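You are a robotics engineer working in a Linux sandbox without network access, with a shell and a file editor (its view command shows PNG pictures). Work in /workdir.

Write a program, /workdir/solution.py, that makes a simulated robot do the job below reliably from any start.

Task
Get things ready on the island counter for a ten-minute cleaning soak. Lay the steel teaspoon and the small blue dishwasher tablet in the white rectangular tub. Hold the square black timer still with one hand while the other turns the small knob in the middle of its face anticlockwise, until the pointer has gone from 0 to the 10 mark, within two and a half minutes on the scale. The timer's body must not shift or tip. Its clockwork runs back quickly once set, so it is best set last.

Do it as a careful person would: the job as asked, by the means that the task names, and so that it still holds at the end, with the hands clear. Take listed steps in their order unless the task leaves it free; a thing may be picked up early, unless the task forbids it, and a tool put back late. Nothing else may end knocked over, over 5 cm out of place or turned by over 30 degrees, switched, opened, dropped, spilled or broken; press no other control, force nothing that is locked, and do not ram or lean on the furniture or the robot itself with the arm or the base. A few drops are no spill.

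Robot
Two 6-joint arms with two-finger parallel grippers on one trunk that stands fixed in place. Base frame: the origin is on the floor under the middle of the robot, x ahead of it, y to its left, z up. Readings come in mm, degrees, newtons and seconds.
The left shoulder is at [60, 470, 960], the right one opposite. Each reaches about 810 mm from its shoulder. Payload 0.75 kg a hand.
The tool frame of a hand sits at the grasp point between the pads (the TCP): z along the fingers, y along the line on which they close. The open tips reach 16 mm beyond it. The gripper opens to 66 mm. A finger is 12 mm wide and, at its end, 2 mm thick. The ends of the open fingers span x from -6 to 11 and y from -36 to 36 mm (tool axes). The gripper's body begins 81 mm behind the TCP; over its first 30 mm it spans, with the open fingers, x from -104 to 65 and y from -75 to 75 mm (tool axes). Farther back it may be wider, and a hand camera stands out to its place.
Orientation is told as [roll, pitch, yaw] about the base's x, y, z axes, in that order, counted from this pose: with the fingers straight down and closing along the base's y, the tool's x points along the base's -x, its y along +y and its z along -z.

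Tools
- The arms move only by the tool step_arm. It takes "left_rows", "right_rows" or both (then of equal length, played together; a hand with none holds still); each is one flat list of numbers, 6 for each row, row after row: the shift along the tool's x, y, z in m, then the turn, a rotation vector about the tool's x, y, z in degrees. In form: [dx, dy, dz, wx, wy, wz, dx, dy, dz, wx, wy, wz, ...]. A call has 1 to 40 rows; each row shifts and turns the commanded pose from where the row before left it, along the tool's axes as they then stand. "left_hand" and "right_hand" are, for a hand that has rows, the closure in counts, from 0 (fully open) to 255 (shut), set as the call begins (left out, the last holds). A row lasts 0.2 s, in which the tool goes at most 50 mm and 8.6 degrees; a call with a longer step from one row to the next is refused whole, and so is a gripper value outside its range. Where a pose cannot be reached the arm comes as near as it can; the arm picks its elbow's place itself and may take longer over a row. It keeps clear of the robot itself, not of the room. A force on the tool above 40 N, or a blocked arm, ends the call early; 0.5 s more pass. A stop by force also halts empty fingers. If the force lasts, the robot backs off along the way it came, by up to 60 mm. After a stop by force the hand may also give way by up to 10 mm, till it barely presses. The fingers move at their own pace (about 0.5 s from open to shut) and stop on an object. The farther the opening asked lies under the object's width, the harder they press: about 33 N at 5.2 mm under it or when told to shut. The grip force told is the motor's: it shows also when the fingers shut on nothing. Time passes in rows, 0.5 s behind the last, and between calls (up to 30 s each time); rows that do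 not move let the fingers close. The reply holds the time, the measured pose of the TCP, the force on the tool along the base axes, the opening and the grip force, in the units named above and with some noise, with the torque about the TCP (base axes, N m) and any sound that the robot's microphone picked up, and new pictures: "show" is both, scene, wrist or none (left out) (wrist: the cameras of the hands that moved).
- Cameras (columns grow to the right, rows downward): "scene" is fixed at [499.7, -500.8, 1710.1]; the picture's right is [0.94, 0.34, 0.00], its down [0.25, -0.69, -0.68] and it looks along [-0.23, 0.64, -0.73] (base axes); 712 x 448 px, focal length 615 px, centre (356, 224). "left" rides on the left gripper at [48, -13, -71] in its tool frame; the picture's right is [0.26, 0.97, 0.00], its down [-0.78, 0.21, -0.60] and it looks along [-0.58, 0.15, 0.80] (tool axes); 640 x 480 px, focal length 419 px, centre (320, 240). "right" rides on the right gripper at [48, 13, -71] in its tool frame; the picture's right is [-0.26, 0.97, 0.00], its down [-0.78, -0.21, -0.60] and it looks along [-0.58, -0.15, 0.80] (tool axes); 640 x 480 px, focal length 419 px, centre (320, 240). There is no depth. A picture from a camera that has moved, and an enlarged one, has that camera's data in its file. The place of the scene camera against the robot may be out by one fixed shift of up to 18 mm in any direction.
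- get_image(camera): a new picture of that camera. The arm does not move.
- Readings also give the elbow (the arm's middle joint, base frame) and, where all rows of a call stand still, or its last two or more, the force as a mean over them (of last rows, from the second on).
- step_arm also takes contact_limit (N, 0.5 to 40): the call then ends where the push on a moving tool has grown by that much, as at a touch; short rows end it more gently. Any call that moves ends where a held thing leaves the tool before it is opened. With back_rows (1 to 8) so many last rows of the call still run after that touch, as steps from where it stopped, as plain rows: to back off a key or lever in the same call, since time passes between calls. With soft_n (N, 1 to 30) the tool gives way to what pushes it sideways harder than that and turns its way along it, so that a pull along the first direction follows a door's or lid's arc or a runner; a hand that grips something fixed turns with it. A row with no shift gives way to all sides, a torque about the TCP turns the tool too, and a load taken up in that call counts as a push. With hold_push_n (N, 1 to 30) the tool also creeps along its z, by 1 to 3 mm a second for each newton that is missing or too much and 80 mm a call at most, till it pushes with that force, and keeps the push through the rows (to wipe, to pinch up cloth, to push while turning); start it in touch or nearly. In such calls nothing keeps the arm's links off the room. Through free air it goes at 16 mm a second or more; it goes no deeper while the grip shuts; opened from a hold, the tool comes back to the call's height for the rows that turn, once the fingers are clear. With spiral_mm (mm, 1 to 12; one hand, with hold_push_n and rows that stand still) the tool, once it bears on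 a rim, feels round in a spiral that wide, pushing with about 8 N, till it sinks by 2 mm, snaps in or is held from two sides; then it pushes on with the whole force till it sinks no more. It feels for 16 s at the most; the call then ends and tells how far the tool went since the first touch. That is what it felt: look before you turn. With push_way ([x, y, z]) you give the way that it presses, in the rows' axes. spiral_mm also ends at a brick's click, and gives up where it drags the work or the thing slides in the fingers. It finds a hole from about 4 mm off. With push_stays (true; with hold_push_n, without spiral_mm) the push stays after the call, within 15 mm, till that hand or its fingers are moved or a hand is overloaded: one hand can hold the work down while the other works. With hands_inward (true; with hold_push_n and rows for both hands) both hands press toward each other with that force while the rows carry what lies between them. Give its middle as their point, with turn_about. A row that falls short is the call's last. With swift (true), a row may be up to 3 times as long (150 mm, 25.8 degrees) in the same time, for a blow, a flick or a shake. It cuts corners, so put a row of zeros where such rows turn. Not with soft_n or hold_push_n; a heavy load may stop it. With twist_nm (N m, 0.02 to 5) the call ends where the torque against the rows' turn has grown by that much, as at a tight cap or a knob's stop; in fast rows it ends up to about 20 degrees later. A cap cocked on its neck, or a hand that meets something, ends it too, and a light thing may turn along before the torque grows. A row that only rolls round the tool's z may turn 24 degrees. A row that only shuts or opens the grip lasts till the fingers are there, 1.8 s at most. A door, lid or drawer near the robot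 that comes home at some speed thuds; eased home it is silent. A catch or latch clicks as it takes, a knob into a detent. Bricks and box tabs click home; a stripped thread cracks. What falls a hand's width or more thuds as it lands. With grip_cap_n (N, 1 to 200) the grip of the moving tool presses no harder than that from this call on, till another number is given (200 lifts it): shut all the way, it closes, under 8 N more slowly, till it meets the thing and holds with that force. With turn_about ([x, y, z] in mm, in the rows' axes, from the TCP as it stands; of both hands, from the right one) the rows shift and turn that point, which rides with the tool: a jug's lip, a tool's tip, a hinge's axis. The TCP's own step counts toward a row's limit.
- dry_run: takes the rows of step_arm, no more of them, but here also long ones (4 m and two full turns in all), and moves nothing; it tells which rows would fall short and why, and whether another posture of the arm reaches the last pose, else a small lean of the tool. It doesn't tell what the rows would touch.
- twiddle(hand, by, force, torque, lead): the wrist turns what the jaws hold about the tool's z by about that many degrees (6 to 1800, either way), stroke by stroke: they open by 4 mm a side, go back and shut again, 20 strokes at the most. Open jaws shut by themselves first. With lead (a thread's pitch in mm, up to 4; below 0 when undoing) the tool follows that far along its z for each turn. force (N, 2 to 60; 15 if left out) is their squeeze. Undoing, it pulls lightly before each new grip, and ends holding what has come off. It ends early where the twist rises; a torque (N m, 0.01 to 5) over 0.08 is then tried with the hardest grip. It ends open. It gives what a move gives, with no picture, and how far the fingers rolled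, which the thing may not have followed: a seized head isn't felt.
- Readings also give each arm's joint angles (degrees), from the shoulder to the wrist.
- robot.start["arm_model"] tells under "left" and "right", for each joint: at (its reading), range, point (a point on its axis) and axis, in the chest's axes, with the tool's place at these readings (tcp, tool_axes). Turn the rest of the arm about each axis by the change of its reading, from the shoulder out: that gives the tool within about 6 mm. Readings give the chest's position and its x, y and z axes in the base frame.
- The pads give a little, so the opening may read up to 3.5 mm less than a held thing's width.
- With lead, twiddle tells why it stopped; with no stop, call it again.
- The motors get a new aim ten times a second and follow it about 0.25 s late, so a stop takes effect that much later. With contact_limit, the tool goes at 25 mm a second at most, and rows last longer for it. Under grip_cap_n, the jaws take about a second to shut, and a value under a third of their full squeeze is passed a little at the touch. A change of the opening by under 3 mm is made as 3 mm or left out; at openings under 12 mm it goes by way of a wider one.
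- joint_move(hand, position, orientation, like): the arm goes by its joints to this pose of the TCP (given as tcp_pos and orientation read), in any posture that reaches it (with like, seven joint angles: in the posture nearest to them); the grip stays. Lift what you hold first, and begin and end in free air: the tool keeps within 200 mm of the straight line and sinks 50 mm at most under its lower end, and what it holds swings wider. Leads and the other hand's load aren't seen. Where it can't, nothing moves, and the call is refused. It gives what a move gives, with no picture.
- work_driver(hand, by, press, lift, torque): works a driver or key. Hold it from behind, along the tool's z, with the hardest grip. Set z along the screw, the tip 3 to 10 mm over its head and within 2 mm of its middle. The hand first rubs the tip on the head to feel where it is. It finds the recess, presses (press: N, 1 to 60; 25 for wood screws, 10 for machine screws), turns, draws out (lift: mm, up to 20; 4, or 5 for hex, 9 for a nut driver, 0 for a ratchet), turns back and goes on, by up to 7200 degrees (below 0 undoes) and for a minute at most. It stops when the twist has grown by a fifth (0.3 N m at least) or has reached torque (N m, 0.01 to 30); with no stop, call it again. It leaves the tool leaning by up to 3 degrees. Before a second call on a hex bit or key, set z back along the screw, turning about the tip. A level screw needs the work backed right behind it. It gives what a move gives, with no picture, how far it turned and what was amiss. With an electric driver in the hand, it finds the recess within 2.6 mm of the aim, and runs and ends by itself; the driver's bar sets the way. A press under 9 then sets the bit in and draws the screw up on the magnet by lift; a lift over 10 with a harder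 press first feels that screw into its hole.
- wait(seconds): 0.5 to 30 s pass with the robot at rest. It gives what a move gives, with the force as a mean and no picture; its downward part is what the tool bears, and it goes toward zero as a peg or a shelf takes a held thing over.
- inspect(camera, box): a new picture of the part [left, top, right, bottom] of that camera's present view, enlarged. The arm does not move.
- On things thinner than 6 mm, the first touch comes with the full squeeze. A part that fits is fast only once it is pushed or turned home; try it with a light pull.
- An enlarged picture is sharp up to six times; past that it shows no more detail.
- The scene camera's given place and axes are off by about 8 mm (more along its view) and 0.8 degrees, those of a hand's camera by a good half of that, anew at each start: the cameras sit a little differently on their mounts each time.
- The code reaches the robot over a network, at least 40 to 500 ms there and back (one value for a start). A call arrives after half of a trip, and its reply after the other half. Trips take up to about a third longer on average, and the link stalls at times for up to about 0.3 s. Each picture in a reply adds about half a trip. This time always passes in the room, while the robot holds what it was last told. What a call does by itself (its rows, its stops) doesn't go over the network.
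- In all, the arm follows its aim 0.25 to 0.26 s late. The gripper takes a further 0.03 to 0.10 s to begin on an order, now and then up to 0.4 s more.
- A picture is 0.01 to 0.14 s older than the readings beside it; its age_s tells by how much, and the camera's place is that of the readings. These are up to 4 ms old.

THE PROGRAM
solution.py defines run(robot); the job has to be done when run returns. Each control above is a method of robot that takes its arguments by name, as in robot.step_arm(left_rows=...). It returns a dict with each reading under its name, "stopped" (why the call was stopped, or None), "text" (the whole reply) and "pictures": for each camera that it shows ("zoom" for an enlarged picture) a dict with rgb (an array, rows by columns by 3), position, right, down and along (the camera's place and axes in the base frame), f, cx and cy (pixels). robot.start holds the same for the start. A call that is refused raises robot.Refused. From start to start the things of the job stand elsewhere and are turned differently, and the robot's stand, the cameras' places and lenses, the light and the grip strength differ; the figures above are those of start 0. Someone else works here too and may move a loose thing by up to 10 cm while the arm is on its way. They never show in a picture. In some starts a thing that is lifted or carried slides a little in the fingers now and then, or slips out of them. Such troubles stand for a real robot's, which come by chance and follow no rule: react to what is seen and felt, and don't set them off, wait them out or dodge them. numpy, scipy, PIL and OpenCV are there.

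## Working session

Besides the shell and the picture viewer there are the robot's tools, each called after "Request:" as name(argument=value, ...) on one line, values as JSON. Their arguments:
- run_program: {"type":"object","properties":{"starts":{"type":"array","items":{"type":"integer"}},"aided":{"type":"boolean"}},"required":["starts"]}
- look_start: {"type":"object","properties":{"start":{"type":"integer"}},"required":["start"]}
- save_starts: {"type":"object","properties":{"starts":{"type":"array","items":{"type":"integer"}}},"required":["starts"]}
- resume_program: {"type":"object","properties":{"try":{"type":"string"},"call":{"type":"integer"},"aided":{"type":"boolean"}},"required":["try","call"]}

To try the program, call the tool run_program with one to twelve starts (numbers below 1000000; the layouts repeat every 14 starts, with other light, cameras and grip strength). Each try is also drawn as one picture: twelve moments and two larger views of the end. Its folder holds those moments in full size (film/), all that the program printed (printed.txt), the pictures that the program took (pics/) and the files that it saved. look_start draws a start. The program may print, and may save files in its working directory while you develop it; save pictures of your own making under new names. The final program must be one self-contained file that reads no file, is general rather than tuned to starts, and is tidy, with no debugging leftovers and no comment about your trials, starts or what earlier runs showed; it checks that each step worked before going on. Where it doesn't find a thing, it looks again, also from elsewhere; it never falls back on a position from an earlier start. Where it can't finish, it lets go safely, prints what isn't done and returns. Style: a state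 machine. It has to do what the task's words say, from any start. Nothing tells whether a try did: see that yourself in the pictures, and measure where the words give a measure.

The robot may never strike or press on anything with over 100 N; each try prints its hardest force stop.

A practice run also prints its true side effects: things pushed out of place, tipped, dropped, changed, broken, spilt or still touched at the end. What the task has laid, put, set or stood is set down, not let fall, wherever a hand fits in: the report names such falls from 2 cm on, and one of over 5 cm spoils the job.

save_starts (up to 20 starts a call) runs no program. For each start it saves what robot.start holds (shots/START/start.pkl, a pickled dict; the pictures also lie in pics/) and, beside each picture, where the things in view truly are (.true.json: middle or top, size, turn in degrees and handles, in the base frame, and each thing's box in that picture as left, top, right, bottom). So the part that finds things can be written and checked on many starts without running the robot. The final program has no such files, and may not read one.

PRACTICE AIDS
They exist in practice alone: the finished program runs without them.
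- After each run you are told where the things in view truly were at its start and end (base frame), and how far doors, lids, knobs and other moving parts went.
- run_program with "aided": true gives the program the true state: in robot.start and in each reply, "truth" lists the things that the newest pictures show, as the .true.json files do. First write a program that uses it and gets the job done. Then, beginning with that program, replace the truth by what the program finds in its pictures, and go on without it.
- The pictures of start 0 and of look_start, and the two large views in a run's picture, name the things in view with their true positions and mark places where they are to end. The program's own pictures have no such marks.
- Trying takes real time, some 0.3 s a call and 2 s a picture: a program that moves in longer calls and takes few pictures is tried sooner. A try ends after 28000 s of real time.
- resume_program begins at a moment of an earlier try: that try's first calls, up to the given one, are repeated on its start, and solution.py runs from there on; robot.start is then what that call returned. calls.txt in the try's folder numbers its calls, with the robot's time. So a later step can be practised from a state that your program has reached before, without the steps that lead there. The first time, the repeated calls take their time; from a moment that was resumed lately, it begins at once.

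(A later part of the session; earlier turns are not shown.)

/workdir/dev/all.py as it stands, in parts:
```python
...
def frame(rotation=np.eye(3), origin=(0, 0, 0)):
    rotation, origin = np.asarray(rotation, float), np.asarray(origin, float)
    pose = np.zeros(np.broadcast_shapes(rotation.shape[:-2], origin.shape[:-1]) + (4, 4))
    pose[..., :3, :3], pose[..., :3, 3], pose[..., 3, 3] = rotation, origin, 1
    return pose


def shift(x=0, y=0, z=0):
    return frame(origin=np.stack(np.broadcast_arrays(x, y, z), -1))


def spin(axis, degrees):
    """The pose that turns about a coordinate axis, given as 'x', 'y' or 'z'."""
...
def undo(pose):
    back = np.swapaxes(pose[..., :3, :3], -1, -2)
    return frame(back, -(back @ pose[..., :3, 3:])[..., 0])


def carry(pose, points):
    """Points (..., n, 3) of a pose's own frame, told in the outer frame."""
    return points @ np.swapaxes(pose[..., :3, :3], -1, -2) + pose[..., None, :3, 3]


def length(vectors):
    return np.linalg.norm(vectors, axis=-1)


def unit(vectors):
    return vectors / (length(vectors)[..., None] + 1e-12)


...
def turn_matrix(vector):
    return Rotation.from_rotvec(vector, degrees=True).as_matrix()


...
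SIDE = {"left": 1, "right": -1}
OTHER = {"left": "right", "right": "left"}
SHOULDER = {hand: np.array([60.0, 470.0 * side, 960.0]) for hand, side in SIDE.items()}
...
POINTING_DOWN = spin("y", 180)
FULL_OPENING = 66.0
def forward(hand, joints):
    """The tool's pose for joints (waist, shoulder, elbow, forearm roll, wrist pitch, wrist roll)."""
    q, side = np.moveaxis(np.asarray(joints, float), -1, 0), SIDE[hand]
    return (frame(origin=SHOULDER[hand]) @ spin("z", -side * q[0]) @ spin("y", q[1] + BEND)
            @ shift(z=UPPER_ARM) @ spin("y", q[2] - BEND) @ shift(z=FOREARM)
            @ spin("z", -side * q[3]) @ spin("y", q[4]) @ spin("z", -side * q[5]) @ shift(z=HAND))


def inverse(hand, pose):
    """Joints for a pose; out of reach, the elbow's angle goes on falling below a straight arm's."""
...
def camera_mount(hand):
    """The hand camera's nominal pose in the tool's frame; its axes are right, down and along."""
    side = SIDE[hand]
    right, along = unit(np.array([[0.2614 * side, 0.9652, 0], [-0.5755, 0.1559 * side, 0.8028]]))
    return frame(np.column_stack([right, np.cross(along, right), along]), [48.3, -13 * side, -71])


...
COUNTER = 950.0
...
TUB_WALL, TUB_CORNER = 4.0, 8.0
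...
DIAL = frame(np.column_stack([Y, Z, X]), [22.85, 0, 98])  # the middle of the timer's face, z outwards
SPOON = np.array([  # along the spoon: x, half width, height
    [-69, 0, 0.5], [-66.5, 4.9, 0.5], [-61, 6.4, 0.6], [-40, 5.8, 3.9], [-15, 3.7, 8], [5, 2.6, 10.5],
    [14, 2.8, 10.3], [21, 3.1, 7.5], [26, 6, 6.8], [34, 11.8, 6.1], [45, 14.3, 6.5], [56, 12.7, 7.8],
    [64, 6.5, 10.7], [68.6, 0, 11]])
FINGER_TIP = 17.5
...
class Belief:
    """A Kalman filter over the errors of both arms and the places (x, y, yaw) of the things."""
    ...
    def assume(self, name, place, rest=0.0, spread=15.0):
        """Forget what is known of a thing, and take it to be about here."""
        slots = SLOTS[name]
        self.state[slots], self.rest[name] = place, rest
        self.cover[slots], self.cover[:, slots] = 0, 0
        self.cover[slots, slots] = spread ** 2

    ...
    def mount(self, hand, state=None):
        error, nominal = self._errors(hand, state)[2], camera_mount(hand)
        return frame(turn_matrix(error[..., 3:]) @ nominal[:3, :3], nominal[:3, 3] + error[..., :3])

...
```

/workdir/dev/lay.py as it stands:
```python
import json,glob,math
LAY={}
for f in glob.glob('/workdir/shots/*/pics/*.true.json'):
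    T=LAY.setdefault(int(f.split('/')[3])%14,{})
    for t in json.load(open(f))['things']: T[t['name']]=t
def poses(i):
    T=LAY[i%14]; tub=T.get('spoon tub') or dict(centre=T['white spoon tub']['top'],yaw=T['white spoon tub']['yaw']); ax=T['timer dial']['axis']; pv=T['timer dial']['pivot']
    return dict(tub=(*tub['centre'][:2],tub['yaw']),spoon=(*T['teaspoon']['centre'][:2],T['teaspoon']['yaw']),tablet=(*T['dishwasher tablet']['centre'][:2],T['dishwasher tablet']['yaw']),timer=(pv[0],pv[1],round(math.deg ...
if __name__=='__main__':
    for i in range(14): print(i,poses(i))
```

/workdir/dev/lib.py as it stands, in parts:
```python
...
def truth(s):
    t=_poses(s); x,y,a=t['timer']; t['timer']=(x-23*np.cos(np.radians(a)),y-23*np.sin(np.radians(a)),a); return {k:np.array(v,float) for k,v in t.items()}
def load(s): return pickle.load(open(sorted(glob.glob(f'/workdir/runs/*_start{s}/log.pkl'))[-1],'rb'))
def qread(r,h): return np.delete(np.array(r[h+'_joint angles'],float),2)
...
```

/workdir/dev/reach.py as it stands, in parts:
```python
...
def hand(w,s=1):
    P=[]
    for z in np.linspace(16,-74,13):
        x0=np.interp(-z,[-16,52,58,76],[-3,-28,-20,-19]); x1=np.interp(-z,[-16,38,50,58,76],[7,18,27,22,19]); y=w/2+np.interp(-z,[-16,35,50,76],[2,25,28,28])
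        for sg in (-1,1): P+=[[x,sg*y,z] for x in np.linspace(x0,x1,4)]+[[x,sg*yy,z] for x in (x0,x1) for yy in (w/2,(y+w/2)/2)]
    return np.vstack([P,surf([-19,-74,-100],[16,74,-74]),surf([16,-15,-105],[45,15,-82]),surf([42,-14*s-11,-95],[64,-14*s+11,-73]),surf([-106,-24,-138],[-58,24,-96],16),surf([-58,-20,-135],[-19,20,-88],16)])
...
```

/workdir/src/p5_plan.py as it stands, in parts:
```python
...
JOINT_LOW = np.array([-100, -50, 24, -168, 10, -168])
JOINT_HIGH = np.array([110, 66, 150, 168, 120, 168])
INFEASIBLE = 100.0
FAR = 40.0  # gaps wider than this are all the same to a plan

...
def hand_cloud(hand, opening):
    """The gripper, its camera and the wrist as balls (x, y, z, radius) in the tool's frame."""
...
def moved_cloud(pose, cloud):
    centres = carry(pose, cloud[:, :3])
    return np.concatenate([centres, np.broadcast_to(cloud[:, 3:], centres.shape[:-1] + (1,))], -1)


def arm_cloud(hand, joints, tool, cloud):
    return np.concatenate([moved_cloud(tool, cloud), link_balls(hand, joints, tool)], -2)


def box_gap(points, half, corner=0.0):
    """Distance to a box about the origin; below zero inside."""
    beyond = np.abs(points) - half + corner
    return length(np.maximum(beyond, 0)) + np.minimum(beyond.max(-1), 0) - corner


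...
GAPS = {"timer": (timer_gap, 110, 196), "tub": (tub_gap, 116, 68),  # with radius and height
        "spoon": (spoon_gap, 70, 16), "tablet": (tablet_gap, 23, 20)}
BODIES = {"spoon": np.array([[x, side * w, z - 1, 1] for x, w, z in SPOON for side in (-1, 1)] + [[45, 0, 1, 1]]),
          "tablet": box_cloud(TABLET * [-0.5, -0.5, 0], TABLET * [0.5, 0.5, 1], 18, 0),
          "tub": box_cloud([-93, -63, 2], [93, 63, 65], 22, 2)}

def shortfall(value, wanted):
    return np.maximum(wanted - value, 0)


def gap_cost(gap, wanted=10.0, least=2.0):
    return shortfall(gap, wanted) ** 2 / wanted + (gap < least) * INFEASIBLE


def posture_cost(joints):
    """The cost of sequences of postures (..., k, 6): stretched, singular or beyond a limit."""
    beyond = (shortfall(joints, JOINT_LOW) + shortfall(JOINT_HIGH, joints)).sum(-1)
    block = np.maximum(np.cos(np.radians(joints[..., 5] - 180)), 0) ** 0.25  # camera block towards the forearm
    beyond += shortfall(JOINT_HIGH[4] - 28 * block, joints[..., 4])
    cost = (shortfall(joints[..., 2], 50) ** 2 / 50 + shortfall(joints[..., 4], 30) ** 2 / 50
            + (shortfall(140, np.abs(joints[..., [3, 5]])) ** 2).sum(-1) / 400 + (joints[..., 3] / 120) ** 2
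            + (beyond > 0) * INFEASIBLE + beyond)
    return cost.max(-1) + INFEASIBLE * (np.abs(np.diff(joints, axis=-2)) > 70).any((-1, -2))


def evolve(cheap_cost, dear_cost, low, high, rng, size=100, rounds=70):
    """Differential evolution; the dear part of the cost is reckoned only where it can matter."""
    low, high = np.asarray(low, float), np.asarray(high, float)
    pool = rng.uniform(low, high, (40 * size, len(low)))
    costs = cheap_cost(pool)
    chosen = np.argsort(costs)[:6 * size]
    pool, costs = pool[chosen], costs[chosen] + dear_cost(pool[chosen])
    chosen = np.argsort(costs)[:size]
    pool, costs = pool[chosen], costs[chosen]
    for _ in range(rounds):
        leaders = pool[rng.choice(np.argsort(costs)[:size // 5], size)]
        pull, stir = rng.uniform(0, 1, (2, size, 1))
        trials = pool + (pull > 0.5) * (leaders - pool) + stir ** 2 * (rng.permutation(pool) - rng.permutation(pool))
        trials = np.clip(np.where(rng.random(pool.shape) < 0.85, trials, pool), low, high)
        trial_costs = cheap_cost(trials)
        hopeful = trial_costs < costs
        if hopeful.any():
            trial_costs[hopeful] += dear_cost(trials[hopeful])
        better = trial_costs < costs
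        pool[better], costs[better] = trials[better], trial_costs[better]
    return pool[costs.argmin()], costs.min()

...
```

```bash
cd /workdir/src; python - <<'E'
s=open('p5_plan.py').read()
head=s[:s.index('def shortfall(')]
head=head.replace('''INFEASIBLE = 100.0
''','''INFEASIBLE = 100.0  # plans that cost this much or more are not carried out
''')
body='''def shortfall(value, wanted):
    return np.maximum(wanted - value, 0)


def gap_cost(gap, wanted=10.0, least=4.0):
    return shortfall(gap, wanted) ** 2 / wanted + 30 * shortfall(gap, least)


def posture_cost(joints):
    """The cost of sequences of postures (..., k, 6): stretched, singular or beyond a limit."""
    beyond = (shortfall(joints, JOINT_LOW) + shortfall(JOINT_HIGH, joints)).sum(-1)
    block = np.maximum(np.cos(np.radians(joints[..., 5] - 180)), 0) ** 0.25  # the motor block faces the forearm
    beyond += shortfall(JOINT_HIGH[4] - 28 * block, joints[..., 4])
    cost = (shortfall(joints[..., 2], 50) ** 2 / 50 + shortfall(joints[..., 4], 30) ** 2 / 50
            + (shortfall(140, np.abs(joints[..., [3, 5]])) ** 2).sum(-1) / 400 + (joints[..., 3] / 120) ** 2
            + 20 * beyond)
    return cost.max(-1) + 2 * INFEASIBLE * (np.abs(np.diff(joints, axis=-2)) > 70).any((-1, -2))


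def evolve(cheap_cost, dear_cost, low, high, rng, seed=None, size=60, rounds=60):
    """Differential evolution; the dear part of the cost is reckoned only where it can matter."""
    low, high = np.asarray(low, float), np.asarray(high, float)
    pool = rng.uniform(low, high, (60 * size, len(low)))
    if seed is not None:
        near = seed + (high - low) * rng.normal(size=(2 * size, len(low))) * np.linspace(0, 0.08, 2 * size)[:, None]
        pool = np.vstack([np.clip(near, low, high), pool[:10 * size]])
    costs = cheap_cost(pool)
    chosen = np.argsort(costs)[:6 * size]
    pool, costs = pool[chosen], costs[chosen] + dear_cost(pool[chosen])
    chosen = np.argsort(costs)[:size]
    pool, costs = pool[chosen], costs[chosen]
    for _ in range(rounds):
        if costs.min() < 0.5:
            break
        leaders = pool[rng.choice(np.argsort(costs)[:size // 5], size)]
        pull, stir = rng.uniform(0, 1, (2, size, 1))
        trials = pool + (pull > 0.5) * (leaders - pool) + stir ** 2 * (rng.permutation(pool) - rng.permutation(pool))
        trials = np.clip(np.where(rng.random(pool.shape) < 0.85, trials, pool), low, high)
        trial_costs = cheap_cost(trials)
        hopeful = trial_costs < costs
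        if hopeful.any():
            trial_costs[hopeful] += dear_cost(trials[hopeful])
        better = trial_costs < costs
        pool[better], costs[better] = trials[better], trial_costs[better]
    return pool[costs.argmin()], costs.min()


# A leg is a short motion near a thing: tool poses, the fingers' opening, the things that the hand need
# not keep clear of meanwhile, and the points that its camera should see from the first pose.
Leg = namedtuple("Leg", "poses opening ignored watched", defaults=((), None))
# A family of motions: motion(planner, *choices) gives their legs and what speaks against them.
Family = namedtuple("Family", "motion low high")
Plan = namedtuple("Plan", "cost hand legs family choice")


class Planner:
    """Plans one arm's motions among the things and some balls that stand for the other arm."""

    def __init__(self, belief, hand, balls, rng):
        self.belief, self.hand, self.balls, self.rng = belief, hand, balls, rng
        self.tree = cKDTree(balls[:, :3])

    def thing_gaps(self, cloud, ignored=()):
        """The least gap between clouds of balls (..., n, 4) and the things."""
        balls = cloud.reshape(-1, 4)
        gaps, lows = np.full(len(balls), FAR), balls[:, 2] - balls[:, 3] - COUNTER
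        for name in set(self.belief.rest) - set(ignored):
            gap, radius, height = GAPS[name]
            pose = self.belief.pose(name)
            near = np.flatnonzero(lows < height + FAR)
            near = near[length(balls[near, :2] - pose[:2, 3]) < radius + FAR + balls[near, 3]]
            gaps[near] = np.minimum(gaps[near], gap(carry(undo(pose), balls[near, :3])) - balls[near, 3])
        return gaps.reshape(cloud.shape[:-1]).min(-1)

    def gaps(self, joints, tool, cloud, ignored=()):
        """The arm's least gaps: to the things and the counter, and to the other arm."""
        balls = arm_cloud(self.hand, joints, tool, cloud)
        heights = balls[..., 2] - balls[..., 3] - COUNTER
        heights[..., :len(cloud)] += np.interp(cloud[:, 2], [-30, 5], [0, 12])  # the tips may touch down
        room = np.minimum(heights, balls[..., 0] - balls[..., 3] + 100).min(-1)
        some = np.concatenate([balls[..., :-14:3, :], balls[..., -14:, :]], -2)
        distance, nearest = self.tree.query(some[..., :3], distance_upper_bound=FAR + 90)
        apart = (distance - some[..., 3] - np.r_[self.balls[:, 3], 0][nearest]).min(-1)
        return np.minimum(room, self.thing_gaps(balls, ignored)), np.minimum(apart, FAR)

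    def framing_cost(self, leg):
        """How far the watched points lie outside the part of the picture above the fingers."""
        seen = carry(undo(leg.poses[:, 0] @ self.belief.mount(self.hand)), leg.watched)
        across, down = np.moveaxis(seen[..., :2] / np.maximum(seen[..., 2:], 5), -1, 0)
        outside = shortfall(0.55, np.abs(across)) + shortfall(down, -0.4) + shortfall(0.15, down)
        return np.minimum(100 * outside.mean(-1), 30)

    def hiding_cost(self, leg):
        """How deep the lines of sight to the watched points cut through other things."""
        eye = (leg.poses[:, 0] @ self.belief.mount(self.hand))[:, None, None, :3, 3]
        rays = leg.watched[:, :, None] + (eye - leg.watched[:, :, None]) * np.linspace(0.1, 0.9, 17)[:, None]
        gaps = self.thing_gaps(np.concatenate([rays, 0 * rays[..., :1]], -1), leg.ignored)
        return np.minimum(shortfall(gaps, 6) ** 2, 30).mean(-1)

    def best(self, family, seed=None, **effort):
        def cheap_cost(choices):
            legs, cost = family.motion(self, *choices.T)
            for leg in legs:
                cost = cost + posture_cost(self.belief.joints(self.hand, leg.poses))
                cost = cost + (0 if leg.watched is None else self.framing_cost(leg))
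            return cost

        def dear_cost(choices):
            cost = 0
            for leg in family.motion(self, *choices.T)[0]:
                room, apart = self.gaps(self.belief.joints(self.hand, leg.poses), leg.poses,
                                        hand_cloud(self.hand, leg.opening), leg.ignored)
                cost = cost + gap_cost(room.min(-1)) + gap_cost(apart.min(-1), 35, 18) / 3
                cost = cost + (0 if leg.watched is None else self.hiding_cost(leg))
            return cost

        if effort.get("rounds") == 0:
            choice, cost = seed, (cheap_cost(seed[None]) + dear_cost(seed[None]))[0]
        else:
            choice, cost = evolve(cheap_cost, dear_cost, family.low, family.high, self.rng, seed, **effort)
        legs = [leg._replace(poses=leg.poses[0]) for leg in family.motion(self, *choice[:, None])[0]]
        return Plan(cost, self.hand, legs, family, choice)

    def revised(self, plan):
        """The same plan for what is known now; if that has made it worse, a better one near it."""
        same = self.best(plan.family, plan.choice, rounds=0)
        if same.cost < plan.cost + 5:
            return same._replace(cost=min(same.cost, plan.cost))
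        return self.best(plan.family, plan.choice)

    def swept(self, plan):
        """The balls that this arm passes through in a plan."""
        return np.vstack([arm_cloud(self.hand, self.belief.joints(self.hand, leg.poses), leg.poses,
                                    hand_cloud(self.hand, leg.opening)).reshape(-1, 4) for leg in plan.legs])

    def route(self, start, goal, cloud, ignored=(), low=False):
        """A way through free air from posture to posture, as a list of postures; None if there is none."""
        parts = np.linspace(0, 1, 11)[1:, None]
        ends = np.array([start, goal])
        end_tools = self.belief.tool(self.hand, ends)
        end_gaps = np.minimum(*self.gaps(ends, end_tools, cloud, ignored))

        def ways(choices):
            vias = start + (goal - start) * np.array([[1 / 3], [2 / 3]]) + choices.reshape(-1, 2, 6)
            corners = np.concatenate([np.broadcast_to(start, vias[:, :1].shape), vias,
                                      np.broadcast_to(goal, vias[:, :1].shape)], 1)
            return (corners[:, :-1, None] + np.diff(corners, axis=1)[:, :, None] * parts).reshape(len(vias), -1, 6)

        def cheap_cost(choices):
            joints = ways(choices)
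            places = forward(self.hand, joints)[..., :3, 3]
            beyond = (shortfall(joints, np.minimum(JOINT_LOW, ends.min(0)))
                      + shortfall(np.maximum(JOINT_HIGH, ends.max(0)), joints)).sum(-1).max(-1)
            detour = length(np.diff(places, axis=1)).sum(1) - length(places[:, -1] - places[:, 0])
            return (20 * beyond + (choices ** 2).sum(1) / 1500 + detour / 100
                    + low * shortfall(end_tools[:, 2, 3].max(), places[..., 2]).mean(1) / 15)

        def dear_cost(choices):
            joints = ways(choices)
            tools = self.belief.tool(self.hand, joints)
            room, apart = self.gaps(joints, tools, cloud, ignored)
            gone = length(tools[..., None, :3, 3] - end_tools[:, :3, 3]) + length(joints[..., None, :] - ends)
            wanted = np.minimum((end_gaps + 0.25 * gone).min(-1), 30)
            gaps = np.minimum(room, apart)
            return (shortfall(gaps, wanted) ** 2 / 10 + 20 * shortfall(gaps, 0.6 * wanted - 1)).max(-1)

        choice = np.zeros(12)
        cost = dear_cost(choice[None])[0]
        for room in ((25, 20, 25, 30, 30, 20), (50, 40, 50, 60, 50, 40), (60, 50, 60, 90, 60, 60)):
            if cost > (2 if not choice.any() else 25):
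                reach = np.tile(room, 2)
                choice, cost = evolve(cheap_cost, dear_cost, -reach, reach, self.rng, choice, size=30, rounds=30)
        return ways(choice[None])[0] if cost < INFEASIBLE else None


# ------------------------------------------------------------------------- families of motions

def bearing(hand, points):
    """The horizontal direction from a shoulder to some points."""
    away = points - SHOULDER[hand]
    return np.degrees(np.arctan2(away[..., 1], away[..., 0]))


def grasp(name, along, quarter, pitch, roll):
    """In a small thing's frame: the tool's pose, the point that it pinches, and its yaw."""
    if name == "spoon":
        point, tips, yaw = shift(along, 0, np.interp(along, SPOON[:, 0], SPOON[:, 2]) - 1), 0.5, quarter // 2 * 180
    else:
        point, tips, yaw = shift(0 * along, 0, 10), 2.0, quarter // 1 * 90
    depth = (point[:, 2, 3] - tips - 5 * np.abs(np.sin(np.radians(pitch)))) / np.cos(np.radians(pitch))
    tool = point @ spin("z", yaw) @ spin("x", roll) @ spin("y", pitch) @ POINTING_DOWN
    return tool @ shift(-2, 0, depth - FINGER_TIP), point, yaw


def lowering(hand, pose, point, lean, tilt, height):
    """Poses from above down to `pose`; higher up they lean towards the shoulder about `point`."""
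    way, parts = unit((SHOULDER[hand] - point) * [1, 1, 0]), np.array([1, 0.7, 0.35, 0])[:, None, None]
    turns = turn_matrix((np.cross(Z, way) * tilt[:, None] * parts).reshape(-1, 3)).reshape(4, -1, 3, 3)
    raised = frame(turns, point + (Z + way * lean[:, None]) * height * parts) @ frame(origin=-point)
    return np.swapaxes(raised @ pose, 0, 1)


def in_tub(planner, a, b):
    """A site to set things down at: a point of the tub's floor, and what speaks against it."""
    return carry(planner.belief.pose("tub"), np.column_stack([70 * a, 42 * b, TUB_WALL + 0 * a])), 0


def transferring(name, site, with_pick=True, grip=None):
    """Pick a small thing up and set it down at a site; `grip` is the grasp if that is settled."""
    most_roll, openings = (12, (30, 16)) if name == "spoon" else (5, (52, 43))

    def motion(planner, along, quarter, pitch, roll, pick_lean, pick_tilt, a, b, heading, tip_x, tip_y, fall, lean, tilt):
        hand, (tool, point, yaw) = planner.hand, grasp(name, along, quarter, pitch, roll)
        floor, cost = site(planner, a, b)
        laid = point @ spin("z", bearing(hand, floor) + heading) @ spin("x", tip_x) @ spin("y", tip_y)
        laid = laid @ spin("z", -yaw) @ undo(point)
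        lowest = np.minimum((carry(laid, BODIES[name][:, :3])[..., 2] - BODIES[name][:, 3]).min(-1),
                            carry(laid @ tool, hand_cloud(hand, openings[1])[:10, :3])[..., 2].min(-1))
        drop = fall - lowest
        laid = frame(origin=floor + Z * drop[:, None]) @ laid
        put = lowering(hand, laid, (laid @ point)[:, :3, 3], lean, tilt, 85)
        legs = [Leg(put @ tool[:, None], openings[1], [name])]
        cost = (cost + gap_cost(planner.thing_gaps(moved_cloud(put, BODIES[name]), [name]).min(-1))
                + (pitch / 35) ** 2 + (roll / most_roll) ** 2 + ((along - 2) / 12) ** 2 + (drop / 5) ** 2
                + (tip_x ** 2 + tip_y ** 2) / 15 ** 2 + (pick_tilt ** 2 + tilt ** 2) / 30 ** 2
                + (pick_lean ** 2 + lean ** 2) / 2 + (name == "tablet") * (quarter // 1 % 2) * 1.5)
        if with_pick:
            start = planner.belief.pose(name)
            pinched = (start @ point)[:, :3, 3]
            pick = lowering(hand, start, pinched, pick_lean, pick_tilt, 70)
            legs.insert(0, Leg(pick @ tool[:, None], openings[0], [name], pinched[:, None]))
            cost = cost + gap_cost(planner.thing_gaps(moved_cloud(pick[:, :2], BODIES[name]), [name]).min(-1), 6, 0)
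        return legs, cost

    low = np.array([-18, 0, -55, -most_roll, -0.8, -15, -1, -1, -200, -25, -25, 0, 0, 0], float)
    high = np.array([12, 3.99, 55, most_roll, 1.2, 25, 1, 1, 200, 25, 25, 40, 1, 25], float)
    if grip is not None:
        low[:4] = high[:4] = grip
    return Family(motion, low, high)


def holding():
    """Pinch the timer's rim from both faces."""
    def motion(planner, around, skew, flip):
        turn = np.radians(around)
        radius = 86 / (np.cos(turn) ** 10 + np.sin(turn) ** 10) ** 0.1
        grip = (planner.belief.pose("timer") @ DIAL @ spin("z", around) @ shift(0, radius, -DIAL[0, 3])
                @ spin("z", skew) @ spin("x", 90) @ spin("z", flip // 1 * 180))
        poses = grip[:, None] @ shift(-2, 0, 10 - FINGER_TIP - np.array([70, 35, 0]))
        return [Leg(poses, FULL_OPENING)], (skew / 30) ** 2 + np.cos(turn) + 1

    return Family(motion, [-125, -55, 0], [125, 55, 1.99])


def turning(sweep):
    """Pinch the knob across its axis and swing the hand about that axis."""
    def motion(planner, around, slant):
        grip = spin("z", around) @ shift(z=14.5) @ spin("y", slant) @ POINTING_DOWN @ shift(-2, 0, 8 - FINGER_TIP)
        back = unit(Z - 1.5 * grip[:, :3, 2]) * 60
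        away = [frame(origin=back * part) @ grip for part in (1, 0.5)]
        swing = [spin("z", sweep * part) @ grip for part in np.linspace(0, 1, 5)]
        poses = np.stack(away + swing + [spin("z", sweep) @ pose for pose in away[::-1]], 1)
        sight = unit((away[0] @ camera_mount(planner.hand))[:, :3, 3])[:, 2]
        return [Leg(planner.belief.pose("timer") @ DIAL @ poses, 46)], (slant / 40) ** 2 + 20 * shortfall(sight, 0.45)

    return Family(motion, [-200, -78], [200, 78])


def viewing(points, distance, ignored=(), tried=()):
    """Look at some points from about this distance, and from elsewhere than the places tried."""
    def motion(planner, azimuth, slope, away, roll, pan, tilt):
        middle = points.mean(0)
        camera = (frame(origin=middle) @ spin("z", bearing(planner.hand, middle) + azimuth) @ spin("y", 180 - slope)
                  @ shift(z=-away * distance) @ spin("z", roll - azimuth - 90) @ spin("y", pan) @ spin("x", tilt))
        tool = camera @ undo(planner.belief.mount(planner.hand))
        cost = (slope / 35) ** 2 + ((away - 1) / 0.25) ** 2 + ((pan ** 2 + tilt ** 2) / 20 ** 2)
        cost = cost + shortfall(tool[:, 2, 3], COUNTER + 110) / 2
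        for place in tried:
            cost = cost + shortfall(length(camera[:, :3, 3] - place), 0.6 * distance) / 5
        return [Leg(tool[:, None], FULL_OPENING, ignored, np.broadcast_to(points, (len(tool),) + points.shape))], cost

    return Family(motion, [-180, 0, 0.7, -200, -25, -20], [180, 60, 1.8, 200, 25, 15])
'''
open('p5_plan.py','w').write(head+body)
E
cd ../dev; cat > t4.py <<'E'
from lib import *
from multiprocessing import Pool
PARK=np.array([10,-5,45,0,100,0.])
def belief(i):
    b=Belief()
    for n,p in truth(i).items(): b.assume(n,p)
    return b
def planner(b,h,balls=None,seed=0):
    o=OTHER[h]
    if balls is None: balls=arm_cloud(o,PARK,forward(o,PARK),hand_cloud(o,66))
    return Planner(b,h,balls,np.random.default_rng(seed))
def desc(P,p):
    o=f'{p.hand[0]} {p.cost:.1f} {p.choice}'
    for leg in p.legs:
        q=P.belief.joints(p.hand,leg.poses); room,apart=P.gaps(q,leg.poses,hand_cloud(p.hand,leg.opening),leg.ignored)
        o+=f' |el {q[:,2].min():.0f} q5 {q[:,4].min():.0f}-{q[:,4].max():.0f} gap {room.min():.1f} {apart.min():.0f}'
    return o
def timer(i):
    b=belief(i); b.rest.pop('spoon'); b.rest.pop('tablet'); out=[]; t=time.time()
    for h in SIDE:
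        for sweep in (68,34):
            P=planner(b,h); k=P.best(turning(sweep),rounds=25); Q=planner(b,OTHER[h],P.swept(k)); g=Q.best(holding(),rounds=25)
            if k.cost<300: out.append(f'  {sweep} turn {desc(P,k)}   hold {desc(Q,g)}')
            if k.cost<10: break
    return f'{i} {time.time()-t:.1f}s\n'+'\n'.join(out)
def small(i):
    b=belief(i); out=[]; t=time.time()
    for n in ('spoon','tablet'):
        P=planner(b,'left'); p=P.best(transferring(n,in_tub),size=100,rounds=120); out.append(f'  {n} {desc(P,p)}')
        t1=time.time(); q=[b.joints('left',l.poses[0]) for l in p.legs]
        r=[P.route(PARK,q[0],hand_cloud('left',66)),P.route(q[0],q[1],hand_cloud('left',20),[n],True)]
        out[-1]+=f' {[x is not None for x in r]} {time.time()-t1:.1f}'
        b.rest.pop(n)
    return f'{i} {time.time()-t:.1f}s\n'+'\n'.join(out)
if __name__=='__main__':
  with Pool(2) as p:
    for o in p.imap(globals()[sys.argv[1]],[int(a) for a in sys.argv[2:]] or range(14)): print(o)
E
export OMP_NUM_THREADS=1 OPENBLAS_NUM_THREADS=1; python t4.py timer;  python t4.py small
```

```text
0 3.4s
  68 turn l 2.6 [-31.  -10.2] |el 47 q5 68-78 gap 5.7 40   hold r 1.5 [-99.7   6.8   0.4] |el 101 q5 85-93 gap 10.0 40
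  68 turn r 2.0 [106.6   0. ] |el 107 q5 69-76 gap 6.5 40   hold l 1.7 [70.3 -6.7  1.6] |el 71 q5 51-57 gap 10.1 40
1 7.0s
  34 turn l 4.3 [-182.5  -49. ] |el 45 q5 55-68 gap 5.5 40   hold r 3.1 [74.6 15.4  0.3] |el 43 q5 111-118 gap 9.7 40
2 5.6s
  68 turn r 2.0 [ 3.9 -0. ] |el 83 q5 61-68 gap 6.5 40   hold l 1.7 [81.3 -7.1  1.7] |el 78 q5 62-69 gap 10.1 40
3 4.7s
  34 turn l 4.2 [-22.6 -33.5] |el 44 q5 31-46 gap 5.1 40   hold r 1.5 [-99.6   7.5   0.6] |el 99 q5 88-96 gap 10.1 40
  68 turn r 2.1 [106.7  -0. ] |el 113 q5 67-74 gap 6.5 40   hold l 1.6 [88.9 -7.5  1.5] |el 49 q5 54-60 gap 10.1 40
4 5.6s
  68 turn r 4.8 [-60.9 -56.2] |el 43 q5 43-83 gap 5.9 40   hold l 513.2 [-42.  -55.    0.8] |el 1 q5 107-113 gap 5.6 40
5 3.2s
  68 turn l 1.9 [-0.9  0. ] |el 53 q5 62-68 gap 6.5 40   hold r 1.6 [-99.9   7.2   0.5] |el 65 q5 75-82 gap 10.0 40
  68 turn r 1.9 [110.9  -0. ] |el 68 q5 61-68 gap 6.5 40   hold l 1.6 [92.4 -7.2  1.5] |el 56 q5 68-75 gap 10.0 40
6 7.0s

7 3.0s
  68 turn l 2.6 [-42.6   0. ] |el 47 q5 26-34 gap 6.5 40   hold r 1.7 [-61.7   5.9   0.2] |el 116 q5 40-52 gap 10.1 40
  68 turn r 2.0 [112.4  -3.5] |el 79 q5 97-106 gap 6.2 40   hold l 2160.9 [35.8 55.   0.9] |el -69 q5 92-97 gap 4.0 40
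8 5.4s
  68 turn r 1.8 [1.5 0. ] |el 78 q5 80-86 gap 6.5 40   hold l 517.7 [61.8 26.1  0.4] |el 1 q5 75-82 gap 5.6 40
9 5.3s
  34 turn l 4.4 [-25.6 -46.7] |el 45 q5 44-57 gap 5.4 40   hold r 2374.9 [-34.4 -55.    0.9] |el -78 q5 106-110 gap 5.6 40
  68 turn r 3.3 [53.7 34. ] |el 50 q5 29-42 gap 5.1 40   hold l 1.6 [62.  -1.5  1. ] |el 74 q5 32-35 gap 10.1 33
10 2.9s
  68 turn l 3.6 [ 9.5 27.7] |el 44 q5 24-46 gap 5.1 40   hold r 3.1 [-44.    1.    0.4] |el 81 q5 53-61 gap 10.1 23
  68 turn r 4.3 [170.9 -42.8] |el 44 q5 62-89 gap 5.2 40   hold l 2875.2 [32.7 55.   1.9] |el -98 q5 107-111 gap 5.6 40
11 5.0s
  68 turn r 2.1 [4.7 0. ] |el 84 q5 52-58 gap 6.5 40   hold l 1.7 [73.2 -6.8  1.9] |el 96 q5 59-68 gap 10.1 40
12 6.0s
  68 turn r 2.5 [-0.6  0. ] |el 100 q5 42-48 gap 6.5 40   hold l 1.5 [68.6 -6.4  1.6] |el 55 q5 30-32 gap 10.1 40
13 5.1s
  68 turn l 3.5 [51.4 39. ] |el 55 q5 29-51 gap 5.1 40   hold r 2.9 [-104.2   25.6    0.4] |el 125 q5 35-39 gap 10.1 31
  34 turn r 4.1 [171.4 -45.2] |el 46 q5 81-90 gap 5.3 40   hold l 2382.1 [ 26.5 -55.    0.8] |el -78 q5 111-116 gap 10.1 18
0 3.7s
  spoon l 0.5 [  -1.2    1.6    4.5    2.3    0.3    5.4   -0.    -0.2 -117.3    5.7    0.8    0.     0.2    6.5] |el 81 q5 83-86 gap 11.8 40 |el 55 q5 80-83 gap 14.7 40 [True, True] 0.3
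  tablet l 0.4 [  3.    2.8  13.7  -0.7  -0.3   2.3   0.2  -0.2 144.2  -2.9   0.2   0.    0.4   2.4] |el 49 q5 78-90 gap 13.6 40 |el 56 q5 76-83 gap 14.9 40 [True, True] 1.1
1 13.2s
  spoon l 141.5 [  -7.2    4.    40.6    5.3    0.6    1.     0.3    0.8 -139.1   11.2    5.6   24.5    0.1    4.7] |el 85 q5 58-64 gap 11.0 40 |el 48 q5 49-53 gap 1.1 40 [True, True] 0.8
  tablet l 40.7 [ -0.1   0.2 -21.2   1.5   0.5  -1.6   0.2  -0.   23.7 -16.6 -24.2  15.2   0.   11.8] |el 77 q5 66-77 gap 13.3 40 |el 30 q5 42-51 gap 4.0 40 [True, True] 0.0
2 9.8s
  spoon l 0.6 [  1.5   4.   23.   -1.5  -0.    0.1   0.2  -0.1 147.6  -1.7  -0.9   0.    0.1   7.4] |el 87 q5 62-74 gap 12.0 40 |el 49 q5 71-72 gap 10.0 40 [True, True] 0.5
  tablet l 0.5 [   2.     2.8   20.7    0.3   -0.    -0.2    0.4   -0.2 -146.9    0.9    1.     0.     0.2    5.7] |el 66 q5 69-82 gap 13.8 40 |el 50 q5 73-75 gap 12.4 40 [True, True] 1.5
3 12.1s
  spoon l 29.2 [  1.7   2.8  37.7   4.4  -0.   -4.6  -0.2  -0.2 199.3  -0.4  10.3   6.    0.1   7.9] |el 60 q5 72-87 gap 11.2 40 |el 31 q5 48-51 gap 4.0 40 [True, True] 0.5
  tablet l 40.5 [  3.    0.  -51.7   0.9   0.7 -12.3  -0.4  -0.5  26.8 -16.1   6.   20.3   0.   12.5] |el 49 q5 48-68 gap 6.1 40 |el 33 q5 40-50 gap 4.0 40 [True, True] 0.9
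4 10.5s
  spoon l 2.2 [  0.9   3.2  29.3  -0.3   0.   -1.    0.2   0.2 158.9  -1.7  -0.    1.1   0.1   6.7] |el 97 q5 54-66 gap 12.4 40 |el 46 q5 64-65 gap 8.3 40 [True, True] 0.9
  tablet l 1.8 [   1.9    2.2   27.1   -0.3    0.     0.1    0.2   -0.2 -162.4   -0.4    3.1    0.     0.2    5.7] |el 104 q5 49-61 gap 13.9 40 |el 50 q5 62-63 gap 8.1 40 [True, True] 0.4
5 17.2s
  spoon l 70.1 [  1.5   1.4 -28.  -12.   -0.2  16.6  -0.8  -0.4   8.3  11.6 -14.3  14.6   0.7   3.6] |el 28 q5 76-91 gap 9.2 40 |el 30 q5 52-58 gap 4.0 40 [True, True] 1.0
  tablet l 473.0 [ -0.5   2.3 -52.4  -5.    1.2 -15.   -0.1   0.1 -14.    4.8   0.4  13.1   0.   14.5] |el 10 q5 74-85 gap 4.0 40 |el 39 q5 29-42 gap 0.6 40 [True, True] 1.1
6 10.3s
  spoon l 10.6 [ -1.7   2.5  39.4  -4.8   0.   -0.5  -0.2   0.2 151.1   1.2  -1.2   6.9   0.1   7.3] |el 58 q5 52-63 gap 11.1 40 |el 38 q5 60-61 gap 4.1 40 [True, True] 0.3
  tablet l 13.0 [ -0.1   0.  -52.2  -4.    1.  -13.6  -0.3   0.1  32.2  -6.   17.    1.7   0.2   7.5] |el 45 q5 39-62 gap 11.0 40 |el 40 q5 58-61 gap 4.4 40 [True, True] 0.3
7 10.8s
  spoon l 3.3 [  -1.3    4.    32.3   12.     0.2    4.4   -0.    -0.  -144.1   -9.6   -3.4    0.     0.2    4. ] |el 46 q5 68-70 gap 9.1 40 |el 50 q5 67-72 gap 9.4 40 [True, True] 0.6
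  tablet l 14.9 [  1.3   2.6 -25.4  -5.   -0.4  15.9  -0.4   0.1 -50.4   7.8   1.    0.    0.2   7.3] |el 25 q5 88-98 gap 11.6 40 |el 48 q5 76-76 gap 9.1 40 [True, True] 0.9
8 11.9s
  spoon l 9.4 [-12.1   0.1 -33.8  -0.9   0.5  -4.9  -0.2   0.1  38.7 -11.6   2.1   4.8   0.    9.2] |el 85 q5 38-56 gap 12.2 40 |el 40 q5 61-63 gap 5.2 40 [True, True] 0.3
  tablet l 17.6 [  0.9   3.3 -24.6   2.1   0.3  -1.6  -0.1   0.4 -37.3  17.9  -3.8   7.6   0.1   7.4] |el 98 q5 46-60 gap 13.0 40 |el 38 q5 60-61 gap 4.0 40 [True, True] 0.0
9 12.1s
  spoon l 1.4 [  1.7   0.    6.3  -1.4   0.2   5.6  -0.2  -0.  115.  -12.8   2.9   0.    0.    9.9] |el 48 q5 98-100 gap 12.1 40 |el 47 q5 74-76 gap 9.4 40 [True, True] 0.8
  tablet l 9.2 [  2.    1.5 -53.5   1.5   0.7 -11.8  -0.4   0.   23.3  -1.4  25.    0.    0.    0.7] |el 78 q5 32-51 gap 7.5 40 |el 50 q5 59-74 gap 8.5 40 [True, True] 0.4
10 9.9s
  spoon l 18.0 [   7.     1.7   20.1    0.6   -0.     5.     0.4    0.1 -118.7   24.6    0.6    9.2    0.    11.9] |el 95 q5 53-58 gap 12.3 40 |el 37 q5 56-65 gap 4.0 40 [True, True] 0.0
  tablet l 10.1 [  1.7   1.5 -44.4   0.1   0.7  -6.9   0.5   0.  -26.2   1.9  10.6   4.5   0.3   4.1] |el 47 q5 43-59 gap 13.9 40 |el 42 q5 63-67 gap 4.9 40 [True, True] 0.3
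11 11.8s
  spoon l 4.0 [-16.2   0.3 -24.4  -2.5   0.3  -2.    0.2  -0.1  23.2  -2.9  -2.2   0.    0.    9.1] |el 98 q5 46-61 gap 11.8 40 |el 49 q5 63-65 gap 8.2 40 [True, True] 0.2
  tablet l 3.0 [  2.2   1.9 -22.3  -0.9   0.3  -1.    0.4   0.2  27.   -6.6  -4.4   0.    0.2   5. ] |el 65 q5 59-71 gap 13.6 40 |el 47 q5 65-68 gap 8.8 40 [True, True] 0.4
12 8.9s
  spoon l 0.9 [   1.1    3.6   23.2    5.5    0.2    5.     0.2   -0.3 -149.7   -0.8   -0.5    0.1    0.     8.6] |el 49 q5 94-97 gap 10.9 40 |el 49 q5 69-69 gap 9.9 40 [True, True] 0.5
  tablet l 1.4 [   2.1    2.7   34.8    0.5    0.2    3.6    0.3   -0.1 -153.1   -0.7   -3.6    0.     0.1    3.4] |el 48 q5 60-63 gap 13.8 40 |el 57 q5 59-66 gap 9.1 40 [True, True] 0.2
13 9.6s
  spoon l 4.1 [ -4.6   4.   31.8  12.    0.1   6.1  -0.2   0.3 136.9 -11.6  -3.1   0.    0.1   7.9] |el 46 q5 74-74 gap 9.1 40 |el 46 q5 73-73 gap 8.5 40 [True, True] 0.7
  tablet l 1.2 [  2.2   2.5  28.5   0.4   0.2   4.7  -0.2   0.2 200.   -0.5   1.7   0.    0.1   6.9] |el 49 q5 85-87 gap 13.8 40 |el 61 q5 58-59 gap 10.0 40 [True, True] 0.7
```

```bash
cd /workdir/dev; python - <<'E'
from lib import *
np.set_printoptions(precision=3)
L=pickle.load(open('/workdir/runs/009_start140/log.pkl','rb'))
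for t,c,r in L[1:9]:
    h='left'
    P=frame(Rotation.from_euler('xyz',r[h+'_orientation'],degrees=True).as_matrix()@POINTING_DOWN[:3,:3],r[h+'_tcp_pos'])
    q=qread(r,h); print(r[h+'_tcp_pos'],r[h+'_joint angles'],inverse(h,P)-q, forward(h,q)[:3,3]-P[:3,3], r['chest position'])
    if h in r['pictures']: print({k:v for k,v in r['pictures'][h].items() if k!='rgb'})
E
sed -n 1,60p cal.py
```

```text
[276.1, 144.5, 1212.0] [60.7, 14.8, 0.0, 39.6, -9.9, 121.9, 55.4] [ 0.007  0.103 -0.13  -0.029  0.128  0.068] [-0.024  0.05   0.14 ] [0.0, -0.1, 959.9]
[413.4, 412.5, 1333.9] [8.3, -4.2, 0.0, 45.1, 1.8, 100.6, -0.2] [ 0.011 -0.165  0.284 -0.105 -0.211  0.045] [ 0.102 -0.304  0.107] [0.0, -0.1, 959.9]
[319.3, 389.5, 1289.6] [39.0, -14.8, 0.0, 65.0, -33.0, 112.4, -93.2] [-0.016  0.034 -0.057  0.014  0.025  0.001] [-0.069  0.038 -0.073] [0.0, -0.1, 959.9]
{'position': array([ 289.9,  417.8, 1365.8]), 'right': array([ 0.876, -0.23 ,  0.424]), 'down': array([-0.349, -0.909,  0.229]), 'along': array([ 0.333, -0.348, -0.876]), 'f': 418.8, 'cx': 320.0, 'cy': 240.0, 'age_s': 0.03}
[388.9, 205.6, 1358.6] [19.9, -15.1, 0.0, 82.1, 60.3, 52.0, 126.0] [-0.017  0.028 -0.067 -0.083  0.07   0.076] [-0.085 -0.076  0.028] [0.0, -0.1, 959.9]
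[389.0, 205.6, 1358.4] [19.9, -15.1, 0.0, 82.1, 60.3, 52.0, 126.0] [ 0.031 -0.013  0.011 -0.169 -0.065  0.144] [-0.185 -0.076  0.228] [0.0, -0.1, 959.9]
{'position': array([ 371.8,  268.8, 1415. ]), 'right': array([-0.853, -0.46 ,  0.248]), 'down': array([-0.486,  0.524, -0.7  ]), 'along': array([ 0.192, -0.717, -0.67 ]), 'f': 418.8, 'cx': 320.0, 'cy': 240.0, 'age_s': 0.024}
[404.1, 69.9, 1378.0] [45.3, 9.0, 0.0, 42.0, 12.7, 56.9, 134.7] [ 0.042  0.039 -0.127 -0.122  0.022  0.116] [ 0.04   0.024 -0.443] [0.0, -0.1, 959.9]
{'position': array([ 359.7,  105.4, 1443.7]), 'right': array([-0.837, -0.436, -0.331]), 'down': array([-0.207,  0.811, -0.547]), 'along': array([ 0.507, -0.39 , -0.769]), 'f': 418.8, 'cx': 320.0, 'cy': 240.0, 'age_s': 0.021}
[308.9, 157.9, 1396.4] [54.5, -8.6, 0.0, 52.1, -6.5, 72.5, 146.9] [-0.016 -0.083  0.053  0.089  0.063 -0.013] [ 0.487 -0.381 -0.003] [0.0, -0.1, 959.9]
{'position': array([ 264.9,  176.7, 1468.9]), 'right': array([-0.794, -0.492, -0.356]), 'down': array([-0.344,  0.847, -0.405]), 'along': array([ 0.501, -0.199, -0.842]), 'f': 418.8, 'cx': 320.0, 'cy': 240.0, 'age_s': 0.032}
[406.9, 414.6, 1340.9] [7.8, -5.6, 0.0, 45.6, 2.2, 100.0, -0.3] [ 0.055 -0.051  0.146 -0.024 -0.081  0.027] [-0.031  0.261  0.327] [0.0, -0.1, 959.9]
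from base import *
from scipy.optimize import least_squares
np.set_printoptions(precision=2)
D=pickle.load(open('calib.pkl','rb'))
def frames(h,q):
    s=SIDE[h]; A=rz(-s*q[0]); S=shoulder(h); e=S+A@ry(q[1]+BEND)@np.array([0,0,L1]); B=A@ry(q[1]+q[2]); w=e+B[:,2]*L2
    C=B@rz(-s*q[3]); R=C@ry(q[4])@rz(-s*q[5])
    return [S,S,e,w,w,w],[np.array([0,0,-s]),A[:,1],A[:,1],-s*B[:,2],C[:,1],-s*R[:,2]],R,e,w
def grav(h,q):
    o,a,R,e,w=frames(h,q); S=o[0]
    ms=[(0.8,S+(e-S)*.7,1),(0.32,e+(w-e)*.35,2),(0.41,e+(w-e)*.85,3),(0.12,w+R[:,2]*45,4),(0.7,w+R[:,2]*110-R[:,0]*10,5)]
    return np.array([sum(np.cross((c-o[j])/1000,[0,0,-9.81*m])@a[j] for m,c,k in ms if k>=j) for j in range(6)])
if __name__=='__main__':
 for mode in ('off','off+sag','off+sag+wristsign'):
  print(mode)
  for (s,h),V in D.items():
    V=[v for v in V if v['k']>90]
    for v in V: v['g']=grav(h,v['q'])
    def res(x,raw=False):
        out=[]
        for v in V:
            dq=x[:6].copy()
            if 'sag' in mode: dq+=x[12:18]*v['g']
            if 'sign' in mode: dq+=x[18:24]*np.tanh(v['g']/0.05)
            p0,Ra=fk(h,v['q']); p1,R1=fk(h,v['q']+dq); Dm=R1@Ra.T
            cp=p1+Dm@(v['cam0'][0]-p0)+R1@x[6:9]; C=R1@expm(x[9:12])@R1.T@Dm@v['cam0'][1]
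            e=np.r_[v['cam1'][0]-cp,rotvec(v['cam1'][1]@C.T)]
            out.append(e)
        out=np.array(out)
        if raw: return out
        return np.r_[(out/[1,1,1,.2,.2,.2]).ravel(),x[:6]/3,x[6:9]/4,x[9:12]/.5,x[12:18]/3,x[18:24]/1]
    r=least_squares(res,np.zeros(24)); x=r.x
    print(s,h[0],len(V),'rms',res(x,True).std(0),'off',x[:6],'cam',x[6:12],'\n      sag',x[13:18],'sign',x[19:24]) if mode!='off' else print(s,h[0],len(V),'rms',res(x,True).std(0),'off',x[:6],'cam',x[6:12])
```

```bash
cd /workdir/src; python - <<'E'
s=open('p5_plan.py').read()
old=s[s.index('def holding():'):s.index('def turning(')]
new='''def timer_between(poses):
    """The stretch of the tool's y that the timer fills between the pads; `poses` are in the dial's frame."""
    pads = carry(poses, np.array([[x, 0, z] for x in (-3, 7) for z in np.linspace(FINGER_TIP, -15, 14)]))
    way, bevel = poses[:, None, :3, 1], 3.9
    ends = [(face - pads[..., 2]) / way[..., 2] for face in (-bevel, bevel - TIMER_DEPTH)]
    first, last = (box_gap((pads + way * end[..., None])[..., :2], 98 - bevel, TIMER_CORNER - bevel) for end in ends)
    crossing = ends[0] + (ends[1] - ends[0]) * first / (first - last + 1e-9)
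    ends = np.array([np.where(first < 0, ends[0], crossing), np.where(last < 0, ends[1], crossing)])
    inside = (first < 0) | (last < 0)
    return (np.where(inside, ends, 99).min((0, 2)) - bevel, np.where(inside, ends, -99).max((0, 2)) + bevel,
            np.maximum(first.min(1), last.min(1)))


def holding():
    """Pinch the timer's rim from both faces."""
    def motion(planner, around, skew, tilt, flip, lean):
        turn, dial = np.radians(around), planner.belief.pose("timer") @ DIAL
        radius = 98 / (np.cos(turn) ** 6.5 + np.sin(turn) ** 6.5) ** (1 / 6.5) - 12 - 20 * np.abs(np.tan(np.radians(tilt)))
        grip = (spin("z", around) @ shift(0, radius, -DIAL[0, 3]) @ spin("z", skew) @ spin("x", 90 + tilt)
                @ spin("z", flip // 1 * 180) @ shift(-2, 0, 8 - FINGER_TIP))
        low, high, overlap = timer_between(grip)
        poses = (dial @ grip @ shift(y=(low + high) / 2))[:, None] @ shift(z=[-70, -40, -20, 0])
        poses[:, 0, :3, 3] += lean[:, None] * unit(SHOULDER[planner.hand] - poses[:, 0, :3, 3])
        cost = (skew / 30) ** 2 + (tilt / 6) ** 2 + np.cos(turn) + 1 + (lean / 30) ** 2 + 5 * shortfall(-4, overlap)
        return [Leg(poses, FULL_OPENING)], cost

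    return Family(motion, [-125, -55, -28, 0, 0], [125, 55, 28, 1.99, 45])


'''
s=s.replace(old,new).replace("np.cos(turn) ** 6.5 + np.sin(turn) ** 6.5","np.abs(np.cos(turn)) ** 6.5 + np.abs(np.sin(turn)) ** 6.5")
open('p5_plan.py','w').write(s)
E
cd ../dev; export OMP_NUM_THREADS=1 OPENBLAS_NUM_THREADS=1; python t4.py timer
```

```text
0 4.0s
  68 turn l 2.6 [-31.  -10.2] |el 47 q5 68-78 gap 5.7 40   hold r 1.6 [-99.7   6.7  -0.    0.5   0. ] |el 102 q5 85-93 gap 9.4 40
  68 turn r 2.0 [106.6   0. ] |el 107 q5 69-76 gap 6.5 40   hold l 1.7 [70.3 -6.7 -0.   1.7  0. ] |el 72 q5 51-57 gap 9.4 40
1 7.1s
  34 turn l 4.3 [-182.5  -49. ] |el 45 q5 55-68 gap 5.5 40   hold r 1.7 [86.4 -5.1 -1.5  0.8  8.9] |el 49 q5 108-116 gap 9.2 40
2 6.3s
  68 turn r 2.0 [ 3.9 -0. ] |el 83 q5 61-68 gap 6.5 40   hold l 1.7 [81.6 -7.1  0.   1.9  0. ] |el 78 q5 62-70 gap 9.4 40
3 5.3s
  34 turn l 4.2 [-22.6 -33.5] |el 44 q5 31-46 gap 5.1 40   hold r 1.5 [-99.    7.4  -0.    0.7   0.1] |el 99 q5 88-96 gap 9.4 40
  68 turn r 2.1 [106.7  -0. ] |el 113 q5 67-74 gap 6.5 40   hold l 1.6 [88.  -7.6 -0.   1.2  0. ] |el 49 q5 54-60 gap 9.4 40
4 5.8s
  68 turn r 4.8 [-60.9 -56.2] |el 43 q5 43-83 gap 5.9 40   hold l 8.1 [-89.6  22.8 -13.    0.9   9.4] |el 46 q5 94-103 gap 6.6 40
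5 3.8s
  68 turn l 1.9 [-0.9  0. ] |el 53 q5 62-68 gap 6.5 40   hold r 1.6 [-99.9   7.3  -0.    0.3   0. ] |el 66 q5 75-82 gap 9.4 40
  68 turn r 1.9 [110.9  -0. ] |el 68 q5 61-68 gap 6.5 40   hold l 1.6 [93.1 -7.5 -0.   1.2  0.1] |el 57 q5 69-76 gap 9.4 40
6 9.0s

7 3.7s
  68 turn l 2.6 [-42.6   0. ] |el 47 q5 26-34 gap 6.5 40   hold r 1.7 [-61.8   5.9  -0.    0.3   0. ] |el 116 q5 40-53 gap 9.4 40
  68 turn r 2.0 [112.4  -3.5] |el 79 q5 97-106 gap 6.2 40   hold l 993.5 [57.7 30.6 28.   1.1  2.7] |el -19 q5 65-71 gap 4.0 40
8 5.9s
  68 turn r 1.8 [1.5 0. ] |el 78 q5 80-86 gap 6.5 40   hold l 6.9 [100.8  -7.5 -11.    1.4   0. ] |el 42 q5 63-71 gap 7.4 40
9 6.7s
  34 turn l 4.4 [-25.6 -46.7] |el 45 q5 44-57 gap 5.4 40   hold r 1030.0 [-54.  -35.   28.    1.9   4.5] |el -21 q5 80-86 gap 4.0 40
  68 turn r 3.3 [53.7 34. ] |el 50 q5 29-42 gap 5.1 40   hold l 1.6 [62.9 -3.2 -0.   0.7  0. ] |el 74 q5 33-36 gap 9.4 34
10 3.9s
  68 turn l 3.6 [ 9.5 27.7] |el 44 q5 24-46 gap 5.1 40   hold r 3.0 [-45.7   1.3  -2.4   0.    0.2] |el 84 q5 51-59 gap 9.0 25
  68 turn r 4.3 [170.9 -42.8] |el 44 q5 62-89 gap 5.2 40   hold l 1431.8 [54.1 33.9 28.   1.4  0.9] |el -38 q5 81-87 gap 3.8 40
11 6.4s
  68 turn r 2.1 [4.7 0. ] |el 84 q5 52-58 gap 6.5 40   hold l 1.7 [73.5 -6.8  0.   1.4  0. ] |el 96 q5 59-69 gap 9.4 40
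12 6.3s
  68 turn r 2.5 [-0.6  0. ] |el 100 q5 42-48 gap 6.5 40   hold l 1.5 [69.1 -6.8 -0.   1.4  0. ] |el 56 q5 30-31 gap 9.4 40
13 6.4s
  68 turn l 3.5 [51.4 39. ] |el 55 q5 29-51 gap 5.1 40   hold r 2.8 [-102.    23.2    0.     0.7    0. ] |el 126 q5 35-39 gap 9.4 31
  34 turn r 4.1 [171.4 -45.2] |el 46 q5 81-90 gap 5.3 40   hold l 1059.0 [ 23.6 -55.   28.    0.    0. ] |el -18 q5 85-91 gap 0.8 18
```

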